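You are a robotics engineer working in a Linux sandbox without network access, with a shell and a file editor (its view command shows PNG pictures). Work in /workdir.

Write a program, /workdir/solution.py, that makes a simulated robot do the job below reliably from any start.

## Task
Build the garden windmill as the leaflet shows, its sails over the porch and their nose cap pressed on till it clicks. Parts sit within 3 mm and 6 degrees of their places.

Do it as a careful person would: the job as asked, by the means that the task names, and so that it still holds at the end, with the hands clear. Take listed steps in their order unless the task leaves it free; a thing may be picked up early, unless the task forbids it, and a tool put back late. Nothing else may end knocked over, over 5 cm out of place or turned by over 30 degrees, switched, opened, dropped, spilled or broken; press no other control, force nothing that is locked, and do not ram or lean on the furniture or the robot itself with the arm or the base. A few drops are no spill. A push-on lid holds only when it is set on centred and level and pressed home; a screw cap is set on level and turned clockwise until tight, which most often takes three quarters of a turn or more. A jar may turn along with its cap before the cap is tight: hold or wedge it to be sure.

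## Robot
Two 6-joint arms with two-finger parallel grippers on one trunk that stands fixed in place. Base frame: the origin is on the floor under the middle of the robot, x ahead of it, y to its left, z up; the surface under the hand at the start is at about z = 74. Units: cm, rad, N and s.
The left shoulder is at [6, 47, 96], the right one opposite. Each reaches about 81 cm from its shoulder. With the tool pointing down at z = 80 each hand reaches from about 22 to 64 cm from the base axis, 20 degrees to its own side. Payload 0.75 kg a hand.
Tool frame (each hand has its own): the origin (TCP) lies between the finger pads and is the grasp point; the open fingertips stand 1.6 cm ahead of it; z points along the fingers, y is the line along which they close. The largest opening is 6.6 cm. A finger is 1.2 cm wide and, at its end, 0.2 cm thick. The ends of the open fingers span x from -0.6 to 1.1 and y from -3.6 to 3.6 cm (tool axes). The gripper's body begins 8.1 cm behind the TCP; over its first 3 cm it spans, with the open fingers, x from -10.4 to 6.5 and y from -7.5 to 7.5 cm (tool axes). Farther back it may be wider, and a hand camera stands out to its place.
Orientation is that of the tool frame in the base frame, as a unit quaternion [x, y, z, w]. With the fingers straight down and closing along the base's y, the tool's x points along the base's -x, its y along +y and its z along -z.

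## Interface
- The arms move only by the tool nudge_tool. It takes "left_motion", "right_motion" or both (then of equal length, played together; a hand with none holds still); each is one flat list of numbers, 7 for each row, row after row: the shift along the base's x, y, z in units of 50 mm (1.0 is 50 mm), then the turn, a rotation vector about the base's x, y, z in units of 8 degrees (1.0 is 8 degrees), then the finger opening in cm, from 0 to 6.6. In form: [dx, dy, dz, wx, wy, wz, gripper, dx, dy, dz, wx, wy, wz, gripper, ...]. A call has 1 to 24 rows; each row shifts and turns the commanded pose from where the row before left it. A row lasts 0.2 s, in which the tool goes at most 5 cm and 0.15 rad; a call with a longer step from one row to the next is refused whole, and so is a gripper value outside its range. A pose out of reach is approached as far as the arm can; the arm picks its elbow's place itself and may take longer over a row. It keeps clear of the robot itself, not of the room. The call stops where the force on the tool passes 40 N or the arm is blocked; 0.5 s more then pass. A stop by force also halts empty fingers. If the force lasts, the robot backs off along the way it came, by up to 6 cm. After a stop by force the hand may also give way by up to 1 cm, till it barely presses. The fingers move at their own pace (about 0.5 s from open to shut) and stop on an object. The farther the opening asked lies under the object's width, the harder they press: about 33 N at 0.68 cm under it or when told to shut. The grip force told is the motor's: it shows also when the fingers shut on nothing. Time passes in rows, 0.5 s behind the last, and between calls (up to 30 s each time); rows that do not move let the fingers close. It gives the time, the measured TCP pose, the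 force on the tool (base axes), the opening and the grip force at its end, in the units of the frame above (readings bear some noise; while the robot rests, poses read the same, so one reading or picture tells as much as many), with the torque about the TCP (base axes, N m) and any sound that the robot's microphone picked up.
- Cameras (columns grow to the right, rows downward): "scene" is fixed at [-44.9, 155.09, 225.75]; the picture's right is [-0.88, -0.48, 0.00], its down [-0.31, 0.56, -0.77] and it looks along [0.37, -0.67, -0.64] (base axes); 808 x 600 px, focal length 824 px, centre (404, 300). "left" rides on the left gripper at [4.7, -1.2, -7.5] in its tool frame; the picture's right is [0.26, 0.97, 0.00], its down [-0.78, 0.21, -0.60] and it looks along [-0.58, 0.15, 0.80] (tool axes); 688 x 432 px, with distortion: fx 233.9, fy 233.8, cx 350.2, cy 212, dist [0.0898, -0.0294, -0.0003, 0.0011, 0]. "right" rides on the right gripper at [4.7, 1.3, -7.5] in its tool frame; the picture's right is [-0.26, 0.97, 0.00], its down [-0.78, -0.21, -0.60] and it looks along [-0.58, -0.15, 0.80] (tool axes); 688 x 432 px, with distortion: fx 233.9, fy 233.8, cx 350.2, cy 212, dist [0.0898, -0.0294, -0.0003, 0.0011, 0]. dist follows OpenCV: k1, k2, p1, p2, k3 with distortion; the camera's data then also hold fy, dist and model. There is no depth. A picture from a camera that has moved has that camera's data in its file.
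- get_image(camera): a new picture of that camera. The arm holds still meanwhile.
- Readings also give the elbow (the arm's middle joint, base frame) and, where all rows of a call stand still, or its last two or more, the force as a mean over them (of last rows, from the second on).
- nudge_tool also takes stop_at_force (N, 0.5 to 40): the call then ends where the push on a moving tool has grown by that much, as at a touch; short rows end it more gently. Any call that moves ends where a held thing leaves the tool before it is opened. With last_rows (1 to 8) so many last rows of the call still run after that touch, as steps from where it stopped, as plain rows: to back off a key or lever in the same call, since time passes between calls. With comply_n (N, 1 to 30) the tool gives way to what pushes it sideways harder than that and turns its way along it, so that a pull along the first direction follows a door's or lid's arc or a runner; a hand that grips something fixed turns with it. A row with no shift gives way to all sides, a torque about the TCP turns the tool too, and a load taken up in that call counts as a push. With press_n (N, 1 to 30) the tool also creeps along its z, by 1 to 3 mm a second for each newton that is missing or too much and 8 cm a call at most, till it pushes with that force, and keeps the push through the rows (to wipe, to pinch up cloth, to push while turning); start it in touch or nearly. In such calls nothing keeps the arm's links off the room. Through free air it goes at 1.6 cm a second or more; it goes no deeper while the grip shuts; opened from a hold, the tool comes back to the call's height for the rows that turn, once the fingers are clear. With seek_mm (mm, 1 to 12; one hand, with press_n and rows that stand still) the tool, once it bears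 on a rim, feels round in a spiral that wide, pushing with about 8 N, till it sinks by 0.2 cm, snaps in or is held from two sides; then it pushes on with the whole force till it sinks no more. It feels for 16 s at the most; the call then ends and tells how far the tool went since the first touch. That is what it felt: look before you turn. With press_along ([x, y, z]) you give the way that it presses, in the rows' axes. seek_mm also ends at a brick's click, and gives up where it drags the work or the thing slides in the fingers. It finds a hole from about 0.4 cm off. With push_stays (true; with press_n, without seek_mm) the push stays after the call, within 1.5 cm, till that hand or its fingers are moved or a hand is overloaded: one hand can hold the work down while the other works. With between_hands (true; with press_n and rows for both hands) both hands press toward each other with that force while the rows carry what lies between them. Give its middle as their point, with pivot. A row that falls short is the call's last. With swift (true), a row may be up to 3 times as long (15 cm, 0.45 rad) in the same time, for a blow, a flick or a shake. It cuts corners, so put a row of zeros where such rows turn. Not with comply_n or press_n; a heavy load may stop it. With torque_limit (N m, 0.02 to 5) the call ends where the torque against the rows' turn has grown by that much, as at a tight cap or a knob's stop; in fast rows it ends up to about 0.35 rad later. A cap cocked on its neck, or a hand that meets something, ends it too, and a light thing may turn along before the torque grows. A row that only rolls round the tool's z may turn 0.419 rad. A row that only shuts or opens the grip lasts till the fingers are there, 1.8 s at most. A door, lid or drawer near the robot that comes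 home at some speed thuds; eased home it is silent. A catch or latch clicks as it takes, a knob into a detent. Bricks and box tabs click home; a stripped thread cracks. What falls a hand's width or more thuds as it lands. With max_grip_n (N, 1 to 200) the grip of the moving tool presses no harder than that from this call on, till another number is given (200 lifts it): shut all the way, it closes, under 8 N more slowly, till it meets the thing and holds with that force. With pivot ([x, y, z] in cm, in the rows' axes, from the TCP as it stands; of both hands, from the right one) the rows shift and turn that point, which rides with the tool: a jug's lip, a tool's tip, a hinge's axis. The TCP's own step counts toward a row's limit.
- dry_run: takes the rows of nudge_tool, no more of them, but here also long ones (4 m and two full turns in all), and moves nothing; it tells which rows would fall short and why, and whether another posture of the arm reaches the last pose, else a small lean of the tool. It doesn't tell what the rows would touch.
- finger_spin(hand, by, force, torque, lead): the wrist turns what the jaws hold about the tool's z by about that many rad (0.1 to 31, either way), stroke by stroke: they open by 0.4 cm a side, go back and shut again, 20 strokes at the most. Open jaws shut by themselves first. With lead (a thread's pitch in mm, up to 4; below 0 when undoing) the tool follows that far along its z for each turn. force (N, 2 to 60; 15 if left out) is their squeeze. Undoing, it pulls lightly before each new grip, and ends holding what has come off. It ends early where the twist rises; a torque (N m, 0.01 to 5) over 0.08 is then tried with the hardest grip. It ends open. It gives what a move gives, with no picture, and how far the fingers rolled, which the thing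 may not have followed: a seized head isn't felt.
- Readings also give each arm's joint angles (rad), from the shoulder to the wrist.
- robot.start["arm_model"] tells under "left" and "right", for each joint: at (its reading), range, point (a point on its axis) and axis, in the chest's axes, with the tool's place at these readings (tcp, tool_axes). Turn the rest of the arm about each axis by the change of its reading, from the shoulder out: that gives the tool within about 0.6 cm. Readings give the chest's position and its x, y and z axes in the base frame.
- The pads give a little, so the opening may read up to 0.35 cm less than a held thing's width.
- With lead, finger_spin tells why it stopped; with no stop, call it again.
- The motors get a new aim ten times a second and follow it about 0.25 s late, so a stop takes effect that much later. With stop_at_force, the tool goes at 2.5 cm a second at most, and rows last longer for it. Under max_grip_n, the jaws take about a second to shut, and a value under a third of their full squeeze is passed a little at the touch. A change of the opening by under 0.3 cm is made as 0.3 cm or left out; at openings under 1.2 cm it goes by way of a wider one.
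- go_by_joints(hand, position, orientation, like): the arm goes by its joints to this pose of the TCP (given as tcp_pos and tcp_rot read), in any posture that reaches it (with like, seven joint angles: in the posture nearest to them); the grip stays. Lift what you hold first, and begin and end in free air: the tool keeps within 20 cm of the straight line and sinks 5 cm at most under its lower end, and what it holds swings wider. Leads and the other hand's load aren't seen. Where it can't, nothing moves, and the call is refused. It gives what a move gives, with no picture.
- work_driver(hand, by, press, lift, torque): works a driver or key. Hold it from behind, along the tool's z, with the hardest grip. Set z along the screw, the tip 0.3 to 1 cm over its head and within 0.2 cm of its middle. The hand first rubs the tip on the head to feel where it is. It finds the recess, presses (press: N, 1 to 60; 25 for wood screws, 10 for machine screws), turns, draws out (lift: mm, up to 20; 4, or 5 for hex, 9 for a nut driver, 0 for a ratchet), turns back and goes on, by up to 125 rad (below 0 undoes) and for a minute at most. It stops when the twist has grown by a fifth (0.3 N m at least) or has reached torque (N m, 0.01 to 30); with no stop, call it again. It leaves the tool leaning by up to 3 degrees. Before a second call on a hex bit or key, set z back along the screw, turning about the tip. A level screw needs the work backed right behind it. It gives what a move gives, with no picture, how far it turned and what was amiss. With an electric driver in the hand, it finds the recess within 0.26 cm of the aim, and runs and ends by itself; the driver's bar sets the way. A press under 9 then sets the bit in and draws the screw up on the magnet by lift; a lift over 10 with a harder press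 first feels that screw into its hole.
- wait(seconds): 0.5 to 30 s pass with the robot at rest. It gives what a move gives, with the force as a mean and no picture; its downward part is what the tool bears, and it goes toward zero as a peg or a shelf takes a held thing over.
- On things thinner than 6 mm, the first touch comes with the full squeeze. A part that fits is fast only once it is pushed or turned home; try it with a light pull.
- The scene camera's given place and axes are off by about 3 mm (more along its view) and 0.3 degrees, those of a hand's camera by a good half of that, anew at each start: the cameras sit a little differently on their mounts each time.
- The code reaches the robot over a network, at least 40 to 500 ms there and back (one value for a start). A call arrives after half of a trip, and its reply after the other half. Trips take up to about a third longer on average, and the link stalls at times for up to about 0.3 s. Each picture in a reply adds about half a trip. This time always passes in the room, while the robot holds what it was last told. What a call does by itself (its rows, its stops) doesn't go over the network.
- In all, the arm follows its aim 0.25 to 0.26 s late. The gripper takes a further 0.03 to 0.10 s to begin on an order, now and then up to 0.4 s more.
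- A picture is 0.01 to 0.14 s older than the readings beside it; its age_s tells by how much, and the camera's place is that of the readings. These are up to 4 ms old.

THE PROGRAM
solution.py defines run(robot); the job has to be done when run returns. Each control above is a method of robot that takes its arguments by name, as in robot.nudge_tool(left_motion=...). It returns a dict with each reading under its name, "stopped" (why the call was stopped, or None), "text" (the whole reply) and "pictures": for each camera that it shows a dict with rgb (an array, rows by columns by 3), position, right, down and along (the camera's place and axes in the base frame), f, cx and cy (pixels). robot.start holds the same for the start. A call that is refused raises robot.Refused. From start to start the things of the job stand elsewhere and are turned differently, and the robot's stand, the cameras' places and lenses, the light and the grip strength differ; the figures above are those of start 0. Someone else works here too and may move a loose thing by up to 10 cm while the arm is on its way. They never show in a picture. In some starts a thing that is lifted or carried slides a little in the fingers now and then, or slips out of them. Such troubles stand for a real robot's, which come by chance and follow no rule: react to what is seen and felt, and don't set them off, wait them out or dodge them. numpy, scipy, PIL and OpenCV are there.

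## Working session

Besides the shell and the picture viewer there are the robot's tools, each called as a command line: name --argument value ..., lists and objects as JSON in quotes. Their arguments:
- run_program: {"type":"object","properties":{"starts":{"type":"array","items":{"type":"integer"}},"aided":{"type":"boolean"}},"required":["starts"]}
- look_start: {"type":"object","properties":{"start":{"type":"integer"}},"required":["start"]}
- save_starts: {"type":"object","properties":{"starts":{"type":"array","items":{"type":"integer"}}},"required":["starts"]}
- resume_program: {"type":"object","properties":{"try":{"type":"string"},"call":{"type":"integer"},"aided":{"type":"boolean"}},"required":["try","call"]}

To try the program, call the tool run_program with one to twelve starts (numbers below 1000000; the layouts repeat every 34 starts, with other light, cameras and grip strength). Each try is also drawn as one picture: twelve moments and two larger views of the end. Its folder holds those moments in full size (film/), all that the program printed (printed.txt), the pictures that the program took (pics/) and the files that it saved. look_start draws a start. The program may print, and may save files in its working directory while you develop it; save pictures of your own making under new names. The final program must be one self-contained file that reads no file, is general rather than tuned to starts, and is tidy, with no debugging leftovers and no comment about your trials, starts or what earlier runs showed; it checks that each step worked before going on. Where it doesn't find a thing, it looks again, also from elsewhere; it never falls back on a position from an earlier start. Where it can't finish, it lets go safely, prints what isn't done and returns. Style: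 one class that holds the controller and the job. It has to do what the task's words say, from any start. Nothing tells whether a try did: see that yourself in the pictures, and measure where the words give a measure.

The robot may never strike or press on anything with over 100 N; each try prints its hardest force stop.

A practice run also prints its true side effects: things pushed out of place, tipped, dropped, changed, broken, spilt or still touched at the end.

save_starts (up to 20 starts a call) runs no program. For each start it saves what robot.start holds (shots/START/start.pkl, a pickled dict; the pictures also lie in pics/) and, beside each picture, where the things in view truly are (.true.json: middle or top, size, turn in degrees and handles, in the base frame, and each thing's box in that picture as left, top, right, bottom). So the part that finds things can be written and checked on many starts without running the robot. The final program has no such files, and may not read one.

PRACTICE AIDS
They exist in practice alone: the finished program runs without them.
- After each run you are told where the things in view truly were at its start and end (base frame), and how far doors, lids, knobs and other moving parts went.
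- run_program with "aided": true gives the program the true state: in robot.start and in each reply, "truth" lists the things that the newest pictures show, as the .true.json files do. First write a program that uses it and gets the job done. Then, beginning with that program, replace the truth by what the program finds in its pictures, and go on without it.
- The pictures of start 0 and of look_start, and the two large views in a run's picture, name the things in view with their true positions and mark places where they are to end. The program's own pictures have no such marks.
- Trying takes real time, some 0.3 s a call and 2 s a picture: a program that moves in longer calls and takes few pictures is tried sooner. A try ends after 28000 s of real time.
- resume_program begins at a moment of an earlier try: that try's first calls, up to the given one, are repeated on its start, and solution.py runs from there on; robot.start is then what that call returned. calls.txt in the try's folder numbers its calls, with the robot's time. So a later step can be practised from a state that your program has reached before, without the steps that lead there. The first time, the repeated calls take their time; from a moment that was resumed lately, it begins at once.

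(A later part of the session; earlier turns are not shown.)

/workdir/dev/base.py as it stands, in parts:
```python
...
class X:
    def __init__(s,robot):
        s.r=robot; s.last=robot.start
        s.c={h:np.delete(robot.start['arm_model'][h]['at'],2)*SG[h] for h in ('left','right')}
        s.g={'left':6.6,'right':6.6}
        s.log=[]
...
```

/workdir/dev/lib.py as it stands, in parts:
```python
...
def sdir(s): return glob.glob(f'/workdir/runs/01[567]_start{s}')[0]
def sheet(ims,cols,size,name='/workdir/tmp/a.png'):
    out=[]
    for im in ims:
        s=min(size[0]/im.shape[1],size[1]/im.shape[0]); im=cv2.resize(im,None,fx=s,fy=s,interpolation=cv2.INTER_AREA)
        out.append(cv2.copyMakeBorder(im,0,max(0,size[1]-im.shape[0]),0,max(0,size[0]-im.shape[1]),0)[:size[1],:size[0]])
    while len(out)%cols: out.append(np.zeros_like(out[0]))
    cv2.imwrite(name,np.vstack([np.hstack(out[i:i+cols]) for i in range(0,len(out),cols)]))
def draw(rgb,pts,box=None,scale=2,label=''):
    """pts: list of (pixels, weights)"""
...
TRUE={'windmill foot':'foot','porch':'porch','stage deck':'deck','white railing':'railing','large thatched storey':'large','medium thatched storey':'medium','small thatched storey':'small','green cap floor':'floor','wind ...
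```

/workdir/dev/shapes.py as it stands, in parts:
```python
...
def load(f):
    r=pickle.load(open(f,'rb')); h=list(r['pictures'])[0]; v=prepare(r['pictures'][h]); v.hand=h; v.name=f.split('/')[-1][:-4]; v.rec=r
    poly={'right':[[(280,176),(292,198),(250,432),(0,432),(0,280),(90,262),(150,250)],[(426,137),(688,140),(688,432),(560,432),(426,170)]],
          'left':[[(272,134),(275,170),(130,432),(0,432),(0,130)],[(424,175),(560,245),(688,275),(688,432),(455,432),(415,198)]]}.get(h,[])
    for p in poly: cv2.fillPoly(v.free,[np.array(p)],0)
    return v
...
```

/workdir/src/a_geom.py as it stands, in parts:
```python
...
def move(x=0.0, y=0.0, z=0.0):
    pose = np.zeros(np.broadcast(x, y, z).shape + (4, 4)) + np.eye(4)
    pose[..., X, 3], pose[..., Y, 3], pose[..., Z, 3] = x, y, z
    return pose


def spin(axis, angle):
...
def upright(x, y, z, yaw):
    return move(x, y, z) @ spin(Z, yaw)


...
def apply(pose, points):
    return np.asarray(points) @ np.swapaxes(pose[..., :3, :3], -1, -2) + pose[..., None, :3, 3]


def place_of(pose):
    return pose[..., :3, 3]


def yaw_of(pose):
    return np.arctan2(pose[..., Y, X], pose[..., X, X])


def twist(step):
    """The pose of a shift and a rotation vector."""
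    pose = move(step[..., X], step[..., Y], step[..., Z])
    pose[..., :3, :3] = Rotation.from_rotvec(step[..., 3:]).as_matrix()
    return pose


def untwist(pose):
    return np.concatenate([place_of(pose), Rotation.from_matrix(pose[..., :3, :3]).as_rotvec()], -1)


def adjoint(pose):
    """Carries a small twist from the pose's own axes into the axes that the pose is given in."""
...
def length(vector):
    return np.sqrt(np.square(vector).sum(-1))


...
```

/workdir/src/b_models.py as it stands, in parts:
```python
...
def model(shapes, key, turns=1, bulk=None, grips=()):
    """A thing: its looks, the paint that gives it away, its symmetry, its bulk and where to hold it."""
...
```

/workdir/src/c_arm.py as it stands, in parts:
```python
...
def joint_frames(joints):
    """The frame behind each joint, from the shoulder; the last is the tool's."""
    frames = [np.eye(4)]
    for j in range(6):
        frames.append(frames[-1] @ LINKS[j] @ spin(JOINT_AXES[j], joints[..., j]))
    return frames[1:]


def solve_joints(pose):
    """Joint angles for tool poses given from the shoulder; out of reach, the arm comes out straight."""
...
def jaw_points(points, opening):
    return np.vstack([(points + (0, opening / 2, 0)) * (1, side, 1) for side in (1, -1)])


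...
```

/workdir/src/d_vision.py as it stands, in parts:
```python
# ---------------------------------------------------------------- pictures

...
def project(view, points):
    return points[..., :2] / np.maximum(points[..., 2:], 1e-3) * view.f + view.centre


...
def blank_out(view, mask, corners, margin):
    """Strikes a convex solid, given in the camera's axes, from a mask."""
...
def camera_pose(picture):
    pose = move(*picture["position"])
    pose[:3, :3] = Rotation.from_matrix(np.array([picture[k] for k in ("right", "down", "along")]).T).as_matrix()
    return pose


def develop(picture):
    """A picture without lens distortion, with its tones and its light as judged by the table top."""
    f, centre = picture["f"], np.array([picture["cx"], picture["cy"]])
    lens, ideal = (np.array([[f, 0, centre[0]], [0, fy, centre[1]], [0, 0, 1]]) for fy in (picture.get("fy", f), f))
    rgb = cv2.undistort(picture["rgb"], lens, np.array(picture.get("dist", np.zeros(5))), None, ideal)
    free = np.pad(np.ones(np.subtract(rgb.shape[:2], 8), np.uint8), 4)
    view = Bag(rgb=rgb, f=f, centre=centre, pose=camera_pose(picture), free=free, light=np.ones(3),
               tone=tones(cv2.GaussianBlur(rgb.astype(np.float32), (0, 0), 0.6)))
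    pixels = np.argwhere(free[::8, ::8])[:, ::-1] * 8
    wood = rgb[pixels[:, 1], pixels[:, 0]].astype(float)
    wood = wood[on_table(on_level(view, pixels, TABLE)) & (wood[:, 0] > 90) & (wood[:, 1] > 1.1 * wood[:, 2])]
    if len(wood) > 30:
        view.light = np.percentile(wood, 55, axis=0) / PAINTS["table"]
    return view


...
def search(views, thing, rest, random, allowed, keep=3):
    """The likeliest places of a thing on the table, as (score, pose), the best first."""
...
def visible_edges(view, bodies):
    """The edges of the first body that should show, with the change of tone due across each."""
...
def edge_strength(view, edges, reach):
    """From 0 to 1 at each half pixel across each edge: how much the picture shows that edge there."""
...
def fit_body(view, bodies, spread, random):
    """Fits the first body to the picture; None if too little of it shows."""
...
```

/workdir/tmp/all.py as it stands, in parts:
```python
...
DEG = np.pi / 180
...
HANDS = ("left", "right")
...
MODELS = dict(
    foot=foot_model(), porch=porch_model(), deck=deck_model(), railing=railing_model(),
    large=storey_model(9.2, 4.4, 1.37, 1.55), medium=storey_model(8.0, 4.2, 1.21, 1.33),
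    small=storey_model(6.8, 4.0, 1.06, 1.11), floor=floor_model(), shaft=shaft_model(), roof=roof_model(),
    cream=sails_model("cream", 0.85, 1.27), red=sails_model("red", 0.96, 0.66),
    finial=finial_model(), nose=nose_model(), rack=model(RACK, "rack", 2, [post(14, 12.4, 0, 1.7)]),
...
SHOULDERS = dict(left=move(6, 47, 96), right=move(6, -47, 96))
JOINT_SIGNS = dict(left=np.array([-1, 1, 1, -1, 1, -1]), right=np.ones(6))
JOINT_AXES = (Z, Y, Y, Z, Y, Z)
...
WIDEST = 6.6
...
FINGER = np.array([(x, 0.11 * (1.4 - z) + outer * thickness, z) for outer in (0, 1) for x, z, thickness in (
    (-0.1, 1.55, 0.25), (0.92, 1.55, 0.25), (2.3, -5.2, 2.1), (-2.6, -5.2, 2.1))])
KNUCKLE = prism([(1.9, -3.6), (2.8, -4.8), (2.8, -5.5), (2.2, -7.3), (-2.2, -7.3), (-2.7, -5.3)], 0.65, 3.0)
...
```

View /workdir/tmp/a.png

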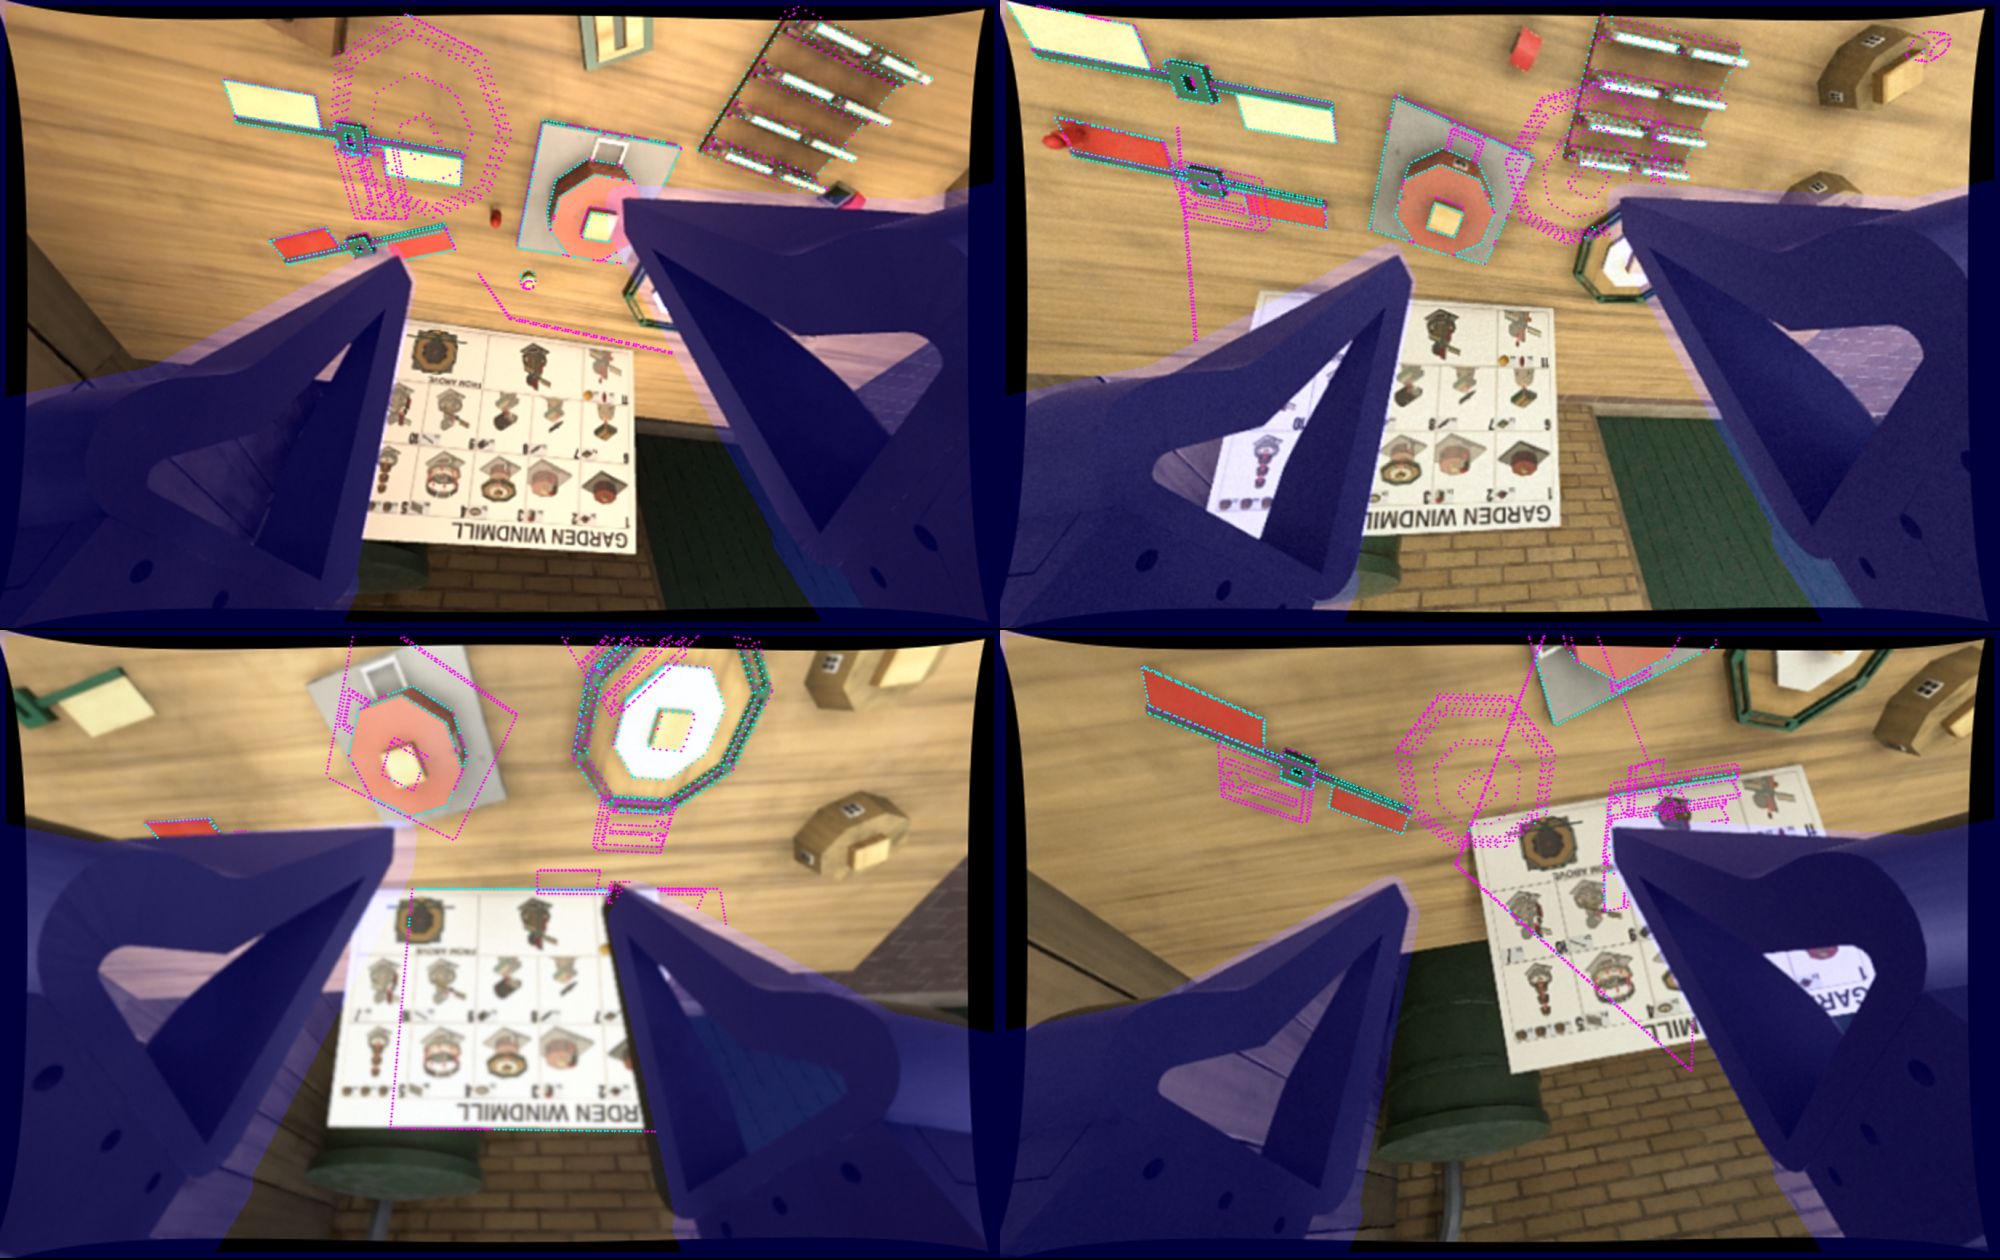

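```bash
cd /workdir && python - <<'E'
s=open('src/d_vision.py').read()
s=s.replace('''    rgb = cv2.undistort(picture["rgb"], lens, np.array(picture.get("dist", np.zeros(5))), None, ideal)
    free = np.pad(np.ones(np.subtract(rgb.shape[:2], 8), np.uint8), 4)
''','''    inner = np.pad(np.ones(np.subtract(picture["rgb"].shape[:2], 8), np.uint8), 4)
    rgb, free = (cv2.undistort(image, lens, np.array(picture.get("dist", np.zeros(5))), None, ideal)
                 for image in (np.asarray(picture["rgb"], np.uint8), inner))
''').replace("free=free, light","free=free * inner, light")
open('src/d_vision.py','w').write(s)
E
cat > src/e_belief.py <<'E'
# ---------------------------------------------------------------- the job

RAILINGS = [f"railing {k + 1}" for k in range(8)]
STOREYS = ["large", "medium", "small"]
FIXTURES = ["rack", "block", "leaflet"]
STEPS = ["porch", "deck"] + RAILINGS + STOREYS + ["floor", "shaft", "roof", "cream", "red", "finial", "nose"]
SEATS = dict(
    porch=("foot", move(0, -5.77, 1.2)), deck=("foot", move(z=5.8)), large=("deck", move(z=1.8)),
    medium=("large", move(z=4.4)), small=("medium", move(z=4.2)), floor=("small", move(z=4.0)),
    shaft=("floor", move(0, 2.85, 2.6) @ spin(X, np.pi / 2)), roof=("floor", move(z=1.8)),
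    cream=("shaft", move(z=7.6)), red=("shaft", upright(0, 0, 8.8, np.pi / 2)),
    finial=("roof", move(z=3.05)), nose=("shaft", move(z=10.0)))
SLOTS = [spin(Z, k * np.pi / 4) @ move(0, -7.7, 0.9) for k in range(8)]

ARM_DOUBTS = dict(base=(0.35, 0.35, 0.35, 0.007, 0.007, 0.007), offsets=(0.02, 0.04, 0.04, 0.04, 0.04, 0.04),
                  mount=(0.17, 0.17, 0.35, 0.003, 0.003, 0.003), sway=(0.025, 0.025, 0.025, 0.002, 0.002, 0.002))
ON_TABLE = (1.5, 1.5, 0.02, 0.002, 0.002, 0.2)


class Windmill:
    """The controller and the job."""

    def __init__(self, robot):
        self.robot = robot
        self.random = np.random.default_rng(0)
        self.parts, self.arms = {}, {}
        names = [(hand, kind) for hand in HANDS for kind in ARM_DOUBTS] + ["foot"] + STEPS + FIXTURES
        self.slots = {name: slice(6 * k, 6 * k + 6) for k, name in enumerate(names)}
        self.doubt = np.zeros((6 * len(names), 6 * len(names)))
        for hand in HANDS:
            joints = np.delete(robot.start["arm_model"][hand]["at"], 2) * JOINT_SIGNS[hand]
            mount = inv(SHOULDERS[hand] @ joint_frames(joints)[-1]) @ camera_pose(robot.start["pictures"][hand])
            self.arms[hand] = Bag(base=SHOULDERS[hand], offsets=np.zeros(6), mount=mount, sway=np.eye(4),
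                                  told_mount=mount, joints=joints, aim=joints, opening=WIDEST, width=WIDEST, load=None)
        self.doubt_arms()

    # ------------------------------------------------------------ what is believed to be where

    def doubt_arms(self):
        for hand in HANDS:
            for kind, spread in ARM_DOUBTS.items():
                self.tie((hand, kind), np.diag(np.square(spread)))

    def tie(self, name, noise, source=None):
        """Makes the error of a state that of `source`, a linear map of all errors, plus noise."""
        slot = self.slots[name]
        source = np.zeros((6, len(self.doubt))) if source is None else source
        shared = source @ self.doubt
        self.doubt[slot], self.doubt[:, slot] = shared, shared.T
        self.doubt[slot, slot] = shared @ source.T + noise

    def loosen(self, name, spread, axes=np.eye(4)):
        """Allows that a part has moved by about this much, in axes given from its own."""
        root = adjoint(axes) * spread
        self.doubt[self.slots[name], self.slots[name]] += root @ root.T

    def enter(self, name, pose, spread, on=None, axes=np.eye(4)):
        """Takes a part to be at this pose, resting on another part or else on the table."""
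        source = adjoint(inv(pose) @ self.pose_of(on)) @ self.part_motion(on) if on else None
        self.parts[name] = Bag(model=MODELS[name.split()[0]], pose=pose, hand=None, on=on, seated=False)
        self.tie(name, 0, source)
        self.loosen(name, spread, axes)

    def set_joints(self, hand, joints):
        """Notes a new posture; the part of the arm's error that depends on posture fades with the change."""
        arm, slot = self.arms[hand], self.slots[hand, "sway"]
        kept = np.exp(-length(joints - arm.joints) / 0.6)
        arm.joints, arm.sway = joints, twist(kept * untwist(arm.sway))
        self.tie((hand, "sway"), (1 - kept ** 2) * np.diag(np.square(ARM_DOUBTS["sway"])),
                 kept * np.eye(len(self.doubt))[slot])

    def tool(self, hand, joints=None):
        arm = self.arms[hand]
        return arm.base @ joint_frames((arm.joints if joints is None else joints) + arm.offsets)[-1] @ arm.sway

    def camera(self, hand, joints=None):
        return self.tool(hand, joints) @ self.arms[hand].mount

    def joints_for(self, hand, tool):
        arm = self.arms[hand]
        return solve_joints(inv(arm.base) @ tool @ inv(arm.sway)) - arm.offsets

    def pose_of(self, name):
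        """A part's pose in the base frame; that of a held part is kept from the hand's camera."""
        part = self.parts[name]
        return self.camera(part.hand) @ part.pose if part.hand else part.pose

    def hand_motion(self, hand, pose):
        """How all errors move a pose that rides with the hand's camera, in that pose's axes."""
        arm, motion, into = self.arms[hand], np.zeros((6, len(self.doubt))), inv(pose)
        for kind, axes in (("base", arm.base), ("sway", self.tool(hand)), ("mount", self.camera(hand))):
            motion[:, self.slots[hand, kind]] = adjoint(into @ axes)
        motion[:, self.slots[hand, "offsets"]] = np.transpose(
            [adjoint(into @ arm.base @ axes)[:, 3 + axis]
             for axes, axis in zip(joint_frames(arm.joints + arm.offsets), JOINT_AXES)])
        return motion

    def part_motion(self, name):
        """How all errors move a part, in its own axes."""
        hand = self.parts[name].hand
        motion = self.hand_motion(hand, self.pose_of(name)) if hand else np.zeros((6, len(self.doubt)))
        motion[:, self.slots[name]] = np.eye(6)
        return motion

    def correct(self, motion, information, pull):
        """The Kalman update for evidence about the twist that `motion` maps the errors to."""
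        shared = self.doubt @ motion.T
        gain = shared @ inv(np.eye(len(motion)) + information @ motion @ shared)
        self.doubt -= gain @ information @ shared.T
        self.doubt = (self.doubt + self.doubt.T) / 2
        steps = (gain @ pull).reshape(-1, 6)
        for name, step, change in zip(self.slots, steps, twist(steps)):
            if name in self.parts:
                self.parts[name].pose = self.parts[name].pose @ change
            elif isinstance(name, tuple):
                arm, kind = vars(self.arms[name[0]]), name[1]
                arm[kind] = arm[kind] + step if kind == "offsets" else arm[kind] @ change

    # ------------------------------------------------------------ seeing

    def snap(self, hand):
        """A new picture from a hand's camera, with the fingers masked."""
        arm = self.arms[hand]
        view = develop(self.robot.get_image(camera=hand)["pictures"][hand])
        self.set_joints(hand, solve_joints(inv(SHOULDERS[hand]) @ view.pose @ inv(arm.told_mount)))
        view.hand, view.joints, view.pose = hand, arm.joints, self.camera(hand)
        for corners in (FINGER, KNUCKLE):
            for jaw in np.split(jaw_points(corners, arm.width), 2):
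                blank_out(view, view.free, apply(inv(arm.mount), jaw), 5)
        return view

    def recall(self, view):
        """Puts the belief about an arm into the posture in which it took this picture."""
        self.set_joints(view.hand, view.joints)
        view.pose = self.camera(view.hand)

    def scene(self, view, name, pose):
        """A part at this pose and, behind it in the list, the parts that may overlap it in the picture."""
        into = inv(view.pose)
        bodies = [(self.parts[name].model if name in self.parts else MODELS[name], into @ pose)]
        bodies += [(part.model, into @ self.pose_of(other)) for other, part in self.parts.items() if other != name]
        boxes = [project(view, apply(at, thing.corners)) for thing, at in bodies]
        return [body for body, corners in zip(bodies, boxes)
                if (corners.min(0) <= boxes[0].max(0)).all() and (corners.max(0) >= boxes[0].min(0)).all()]

    def observe(self, view, name, guess=None):
        """Fits a part to a picture and, if it is found there, learns from it. Gives the fit or None."""
        view.pose, pose = self.camera(view.hand), self.pose_of(name)
        motion = self.part_motion(name) - self.hand_motion(view.hand, pose)
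        noise = self.fit_noise(view, self.parts[name].model, pose)
        spread = motion @ self.doubt @ motion.T + noise
        if guess is None:
            fit = fit_body(view, self.scene(view, name, pose), spread, self.random)
        else:
            fit = fit_body(view, [(self.parts[name].model, guess)], 100 * noise, self.random)
            fit.pull += fit.information @ untwist(inv(pose) @ view.pose @ guess)
        if fit:
            fit.found = fit.quality > 0.22
            if fit.found:
                damping = inv(np.eye(6) + fit.information @ noise)
                self.correct(motion, damping @ fit.information, damping @ fit.pull)
        return fit

    @staticmethod
    def fit_noise(view, thing, pose):
        """The error that a fit keeps however many edges it has, from blur and flaws of the model."""
        middle = (thing.low + thing.high) / 2
        sight = place_of(inv(pose) @ view.pose) - middle
        across = 0.004 + 0.1 * length(sight) / view.f
        noise = np.diag(np.repeat([across ** 2, (0.001 + 0.7 * across / thing.radius) ** 2], 3))
        noise[:3, :3] += np.outer(sight, sight) * (0.7 * across / thing.radius) ** 2
        return adjoint(move(*middle)) @ noise @ adjoint(move(*middle)).T

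    def mark_claimed(self, views, but=()):
        """Brings the pictures' poses up to date and marks what known parts already account for."""
        for view in views:
            view.pose, view.unclaimed = self.camera(view.hand, view.joints), view.free.copy()
            for name, part in self.parts.items():
                if name not in but:
                    for corners, _ in part.model.bulk.shapes:
                        blank_out(view, view.unclaimed, apply(inv(view.pose) @ self.pose_of(name), corners), 1)

E
cat >> dev/lib.py <<'E'
class Fake:
    def __init__(s,n):
        s.start=pickle.load(open(f'/workdir/shots/{n}/start.pkl','rb')); s.k={'left':0,'right':0}; s.n=n; s.truth={}
    def get_image(s,camera):
        r=pickle.load(open(f'{sdir(s.n)}/{camera}{s.k[camera]}.pkl','rb')); s.k[camera]+=1
        for t in r['truth']:
            s.truth[TRUE.get(t['name'],t['name'])]=upright(*t['centre'][:2],t['foot_top_z'][0],t['yaw']*DEG)
            if t['name'] not in TRUE: s.other=t
        return r
def overlay(w,v,scale=2,box=None,label='',names=None):
    pts=[]; v.pose=w.camera(v.hand,v.joints)
    for n in names or w.parts:
        e=visible_edges(v,w.scene(v,n,w.pose_of(n)))
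        if len(e.pixels)>3: pts.append((e.pixels,edge_strength(v,e,1)[0].max(1)))
    return draw(v.rgb,pts,box,scale,label)
E
cat > tmp/p.py <<'E'
import sys; sys.path.insert(0,'/workdir/dev')
from lib import *
stats=[];ims=[];keep={}
for s in range(34):
    t=time.time(); r=Fake(s); w=Windmill(r); views=[w.snap(h) for i in range(6) for h in HANDS]
    if hasattr(r,'other'): print(r.other)
    w.mark_claimed(views); anchors=[]
    for h in HANDS:
        c=[]
        for v in views:
            if v.hand!=h: continue
            for sc,p in search([v],MODELS['foot'],np.eye(4),w.random,on_table,1):
                p=upright(*place_of(p),yaw_of(r.truth['foot']))
                f=fit_body(v,[(MODELS['foot'],inv(v.pose)@p)],np.diag(np.square([.8,.8,.8,.05,.05,.08])),w.random)
                if f: c.append((f.weights.sum()-.2*len(f.weights),v,inv(v.pose)@p@twist(f.step)))
        anchors.append(max(c,key=lambda a:a[0]))
    names=[n for n in ('foot','deck','floor','large','medium','small','porch','roof','cream','red') if n in r.truth]
    for it in range(2):
        w.doubt_arms()
        for n in names: w.enter(n,r.truth[n],(.05,.05,.02,.002,.002,.01))
        for sc,v,g in anchors: w.recall(v); w.observe(v,'foot',g)
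        Q={n:[] for n in names}
        for v in views:
            w.recall(v)
            for n in names:
                f=w.observe(v,n)
                if f: Q[n].append(f.quality)
    print(s,round(time.time()-t,1),{n:round(float(np.median(q)),2) for n,q in Q.items() if q},*[(w.arms[h].offsets*1000).round() for h in HANDS])
    for v in views: v.pose=w.camera(v.hand,v.joints)
    keep[s]=([v.pose for v in views],{n:w.pose_of(n) for n in names})
pickle.dump(keep,open('tmp/cal.pkl','wb'))
E
python tmp/p.py 2>&1 | sed "s/'//g" | awk 'NR%2==1 || /Error|name/'
```

```text
0 1.1 {foot: 0.39, deck: 0.34, floor: 0.36, large: 0.39, medium: 0.39, small: 0.36, porch: 0.15} [-14.  -7. -20.  47.  44. -13.] [ -4.  -1.  -4.  10. -17.  12.]
2 1.1 {foot: 0.35, deck: 0.42, floor: 0.36, large: 0.35, medium: 0.37, small: 0.4, porch: 0.4} [ -5. -13.  -3.  21.  37. -38.] [ -1.   4. -24.  16. -58. -60.]
4 1.1 {foot: 0.43, deck: 0.36, floor: 0.35, large: 0.39, medium: 0.44, small: 0.39, porch: 0.33} [  8.  -3.  -5. -31.  22.  -1.] [  6.   6.   5. -31. -38.  25.]
6 1.1 {foot: 0.42, deck: 0.38, floor: 0.34, large: 0.33, medium: 0.33, small: 0.37, porch: 0.32} [-11. -17.  -9.  28.  -4. -16.] [-15.   5.  -8.  60.  49. -13.]
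8 1.0 {foot: 0.42, deck: 0.39, floor: 0.34, large: 0.34, medium: 0.31, small: 0.4, porch: 0.36} [ -2. -13.  -5.  -1.  46. -31.] [-12.  -7.  -6.  46. -41.   1.]
10 1.1 {foot: 0.42, deck: 0.51, floor: 0.38, large: 0.38, medium: 0.45, small: 0.4, porch: 0.48} [ -9.  -8.   6.  34. -21. -52.] [ -1.  10. -20.  -2.   1.   2.]
12 1.2 {foot: 0.38, deck: 0.39, floor: 0.35, large: 0.33, medium: 0.38, small: 0.4, porch: 0.39} [ 14.   2.  -2. -52.   2.  -5.] [ -3.   4.  -3.  -8. -18. -37.]
14 1.2 {foot: 0.41, deck: 0.37, floor: 0.37, large: 0.41, medium: 0.46, small: 0.41, porch: 0.39} [  8. -12.  -9. -30.   9.  -6.] [ 11.  15.  -8. -38. -13.  -0.]
16 1.2 {foot: 0.38, deck: 0.34, floor: 0.33, large: 0.34, medium: 0.38, small: 0.4, porch: 0.35} [-2. -0.  4.  9.  9. 12.] [  4.   7.   4. -19. -23. -28.]
18 1.2 {foot: 0.46, deck: 0.45, floor: 0.34, large: 0.38, medium: 0.47, small: 0.4, porch: 0.37} [ 12.  -2. -23. -46.   0.  68.] [-15.  11. -17.  43.  -6. -17.]
20 1.1 {foot: 0.37, deck: 0.44, floor: 0.38, large: 0.35, medium: 0.34, small: 0.39, porch: 0.37} [-11. -12. -19.  35.   6.  19.] [-20.  -1.  19.  54. -23.  57.]
22 1.1 {foot: 0.41, deck: 0.37, floor: 0.34, large: 0.34, medium: 0.43, small: 0.4, porch: 0.39} [ 16.  -5.  -1. -59.  -5.  80.] [ -1.   5. -12. -15. -43.  -2.]
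24 1.2 {foot: 0.39, deck: 0.36, floor: 0.37, large: 0.37, medium: 0.42, small: 0.37, porch: 0.33} [ -2. -11.  -3.  11. -17.   6.] [-31.  11. -14. 100.   6. -56.]
26 1.2 {foot: 0.35, deck: 0.38, floor: 0.27, large: 0.37, medium: 0.44, small: 0.4, porch: 0.29} [  2.  -4.  -6. -14.  22.  -8.] [-12.  14. -11.  30.  -0. -41.]
28 1.2 {foot: 0.36, deck: 0.4, floor: 0.46, large: 0.31, medium: 0.37, small: 0.38, porch: 0.4} [  6. -13.  -1. -24.  40.  -2.] [ 10.  16. -12. -36. -19. -49.]
30 1.0 {foot: 0.38, deck: 0.38, floor: 0.43, large: 0.35, medium: 0.43, small: 0.41, porch: 0.32} [ -4.  -2.  -3.  20.  29. -27.] [ -5.  10.  -7.  20.  11. -75.]
32 1.1 {foot: 0.4, deck: 0.45, floor: 0.36, large: 0.38, medium: 0.39, small: 0.44, porch: 0.31} [  7. -12.  -3. -30.  42. -42.] [ -6.   5. -19.   8.   0. -54.]
```

```bash
cd /workdir && sed -i 's/offsets=(0.02, 0.04, 0.04, 0.04, 0.04, 0.04)/offsets=(0.015, 0.015, 0.015, 0.045, 0.04, 0.045)/' src/e_belief.py && cat > tmp/p.py <<'E'
import sys; sys.path.insert(0,'/workdir/dev')
from lib import *
from scipy.optimize import minimize
keep=pickle.load(open('tmp/cal.pkl','rb')); ims=[]
for s in (14,20,0,3,7,9):
    r=Fake(s); w=Windmill(r); views=[w.snap(h) for i in range(6) for h in HANDS]
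    for v,p in zip(views,keep[s][0]):
        v.pose=p; n=v.rgb/v.light; m=((n[...,2]>135)&(n[...,2]>.68*n[...,0])).astype(np.uint8)
        v.m=(cv2.morphologyEx(m,cv2.MORPH_CLOSE,np.ones((25,25)))*2.-1)*v.free
    def poly(p,v):
        T=upright(p[0],p[1],74,p[2]*DEG)@spin(X,-p[3]*DEG)
        return project(v,apply(inv(v.pose)@T,[(-p[4]/2,0,0),(p[4]/2,0,0),(p[4]/2,0,p[5]),(-p[4]/2,0,p[5])]))
    def f(p):
        t=0
        for v in views:
            m=np.zeros(v.m.shape,np.uint8); cv2.fillConvexPoly(m,(poly(p,v).clip(-3e3,3e3)*16).astype(np.int32),1,8,4); t+=v.m[m>0].sum()
        return -t
    p=np.array([74,-3,-90,30,35,30.])
    for k in range(3): p=minimize(f,p,method='Nelder-Mead',options=dict(initial_simplex=np.vstack([p,p+5*np.eye(6)]),xatol=.05,fatol=5)).x
    print(s,p)
    if s in(14,20):
      for v in (views[2],views[5],views[9]):
        im=v.rgb[:,:,::-1].copy(); cv2.polylines(im,[poly(p,v).round().astype(np.int32)],True,(255,0,255)); ims.append(im)
sheet(ims,3,(640,400))
E
python tmp/p.py
```

```text
14 [  75.81  -11.93 -100.     28.74   42.16   30.3 ]
20 [ 64.33   6.36 -83.95  28.78  42.16  30.28]
0 [ 63.64   9.44 -88.93  28.2   42.03  30.39]
3 [ 72.03 -23.31 -97.31  29.09  42.17  30.2 ]
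7 [ 67.34  12.74 -90.06  28.49  42.31  30.42]
9 [ 67.05  13.16 -80.51  29.19  42.15  30.31]
```

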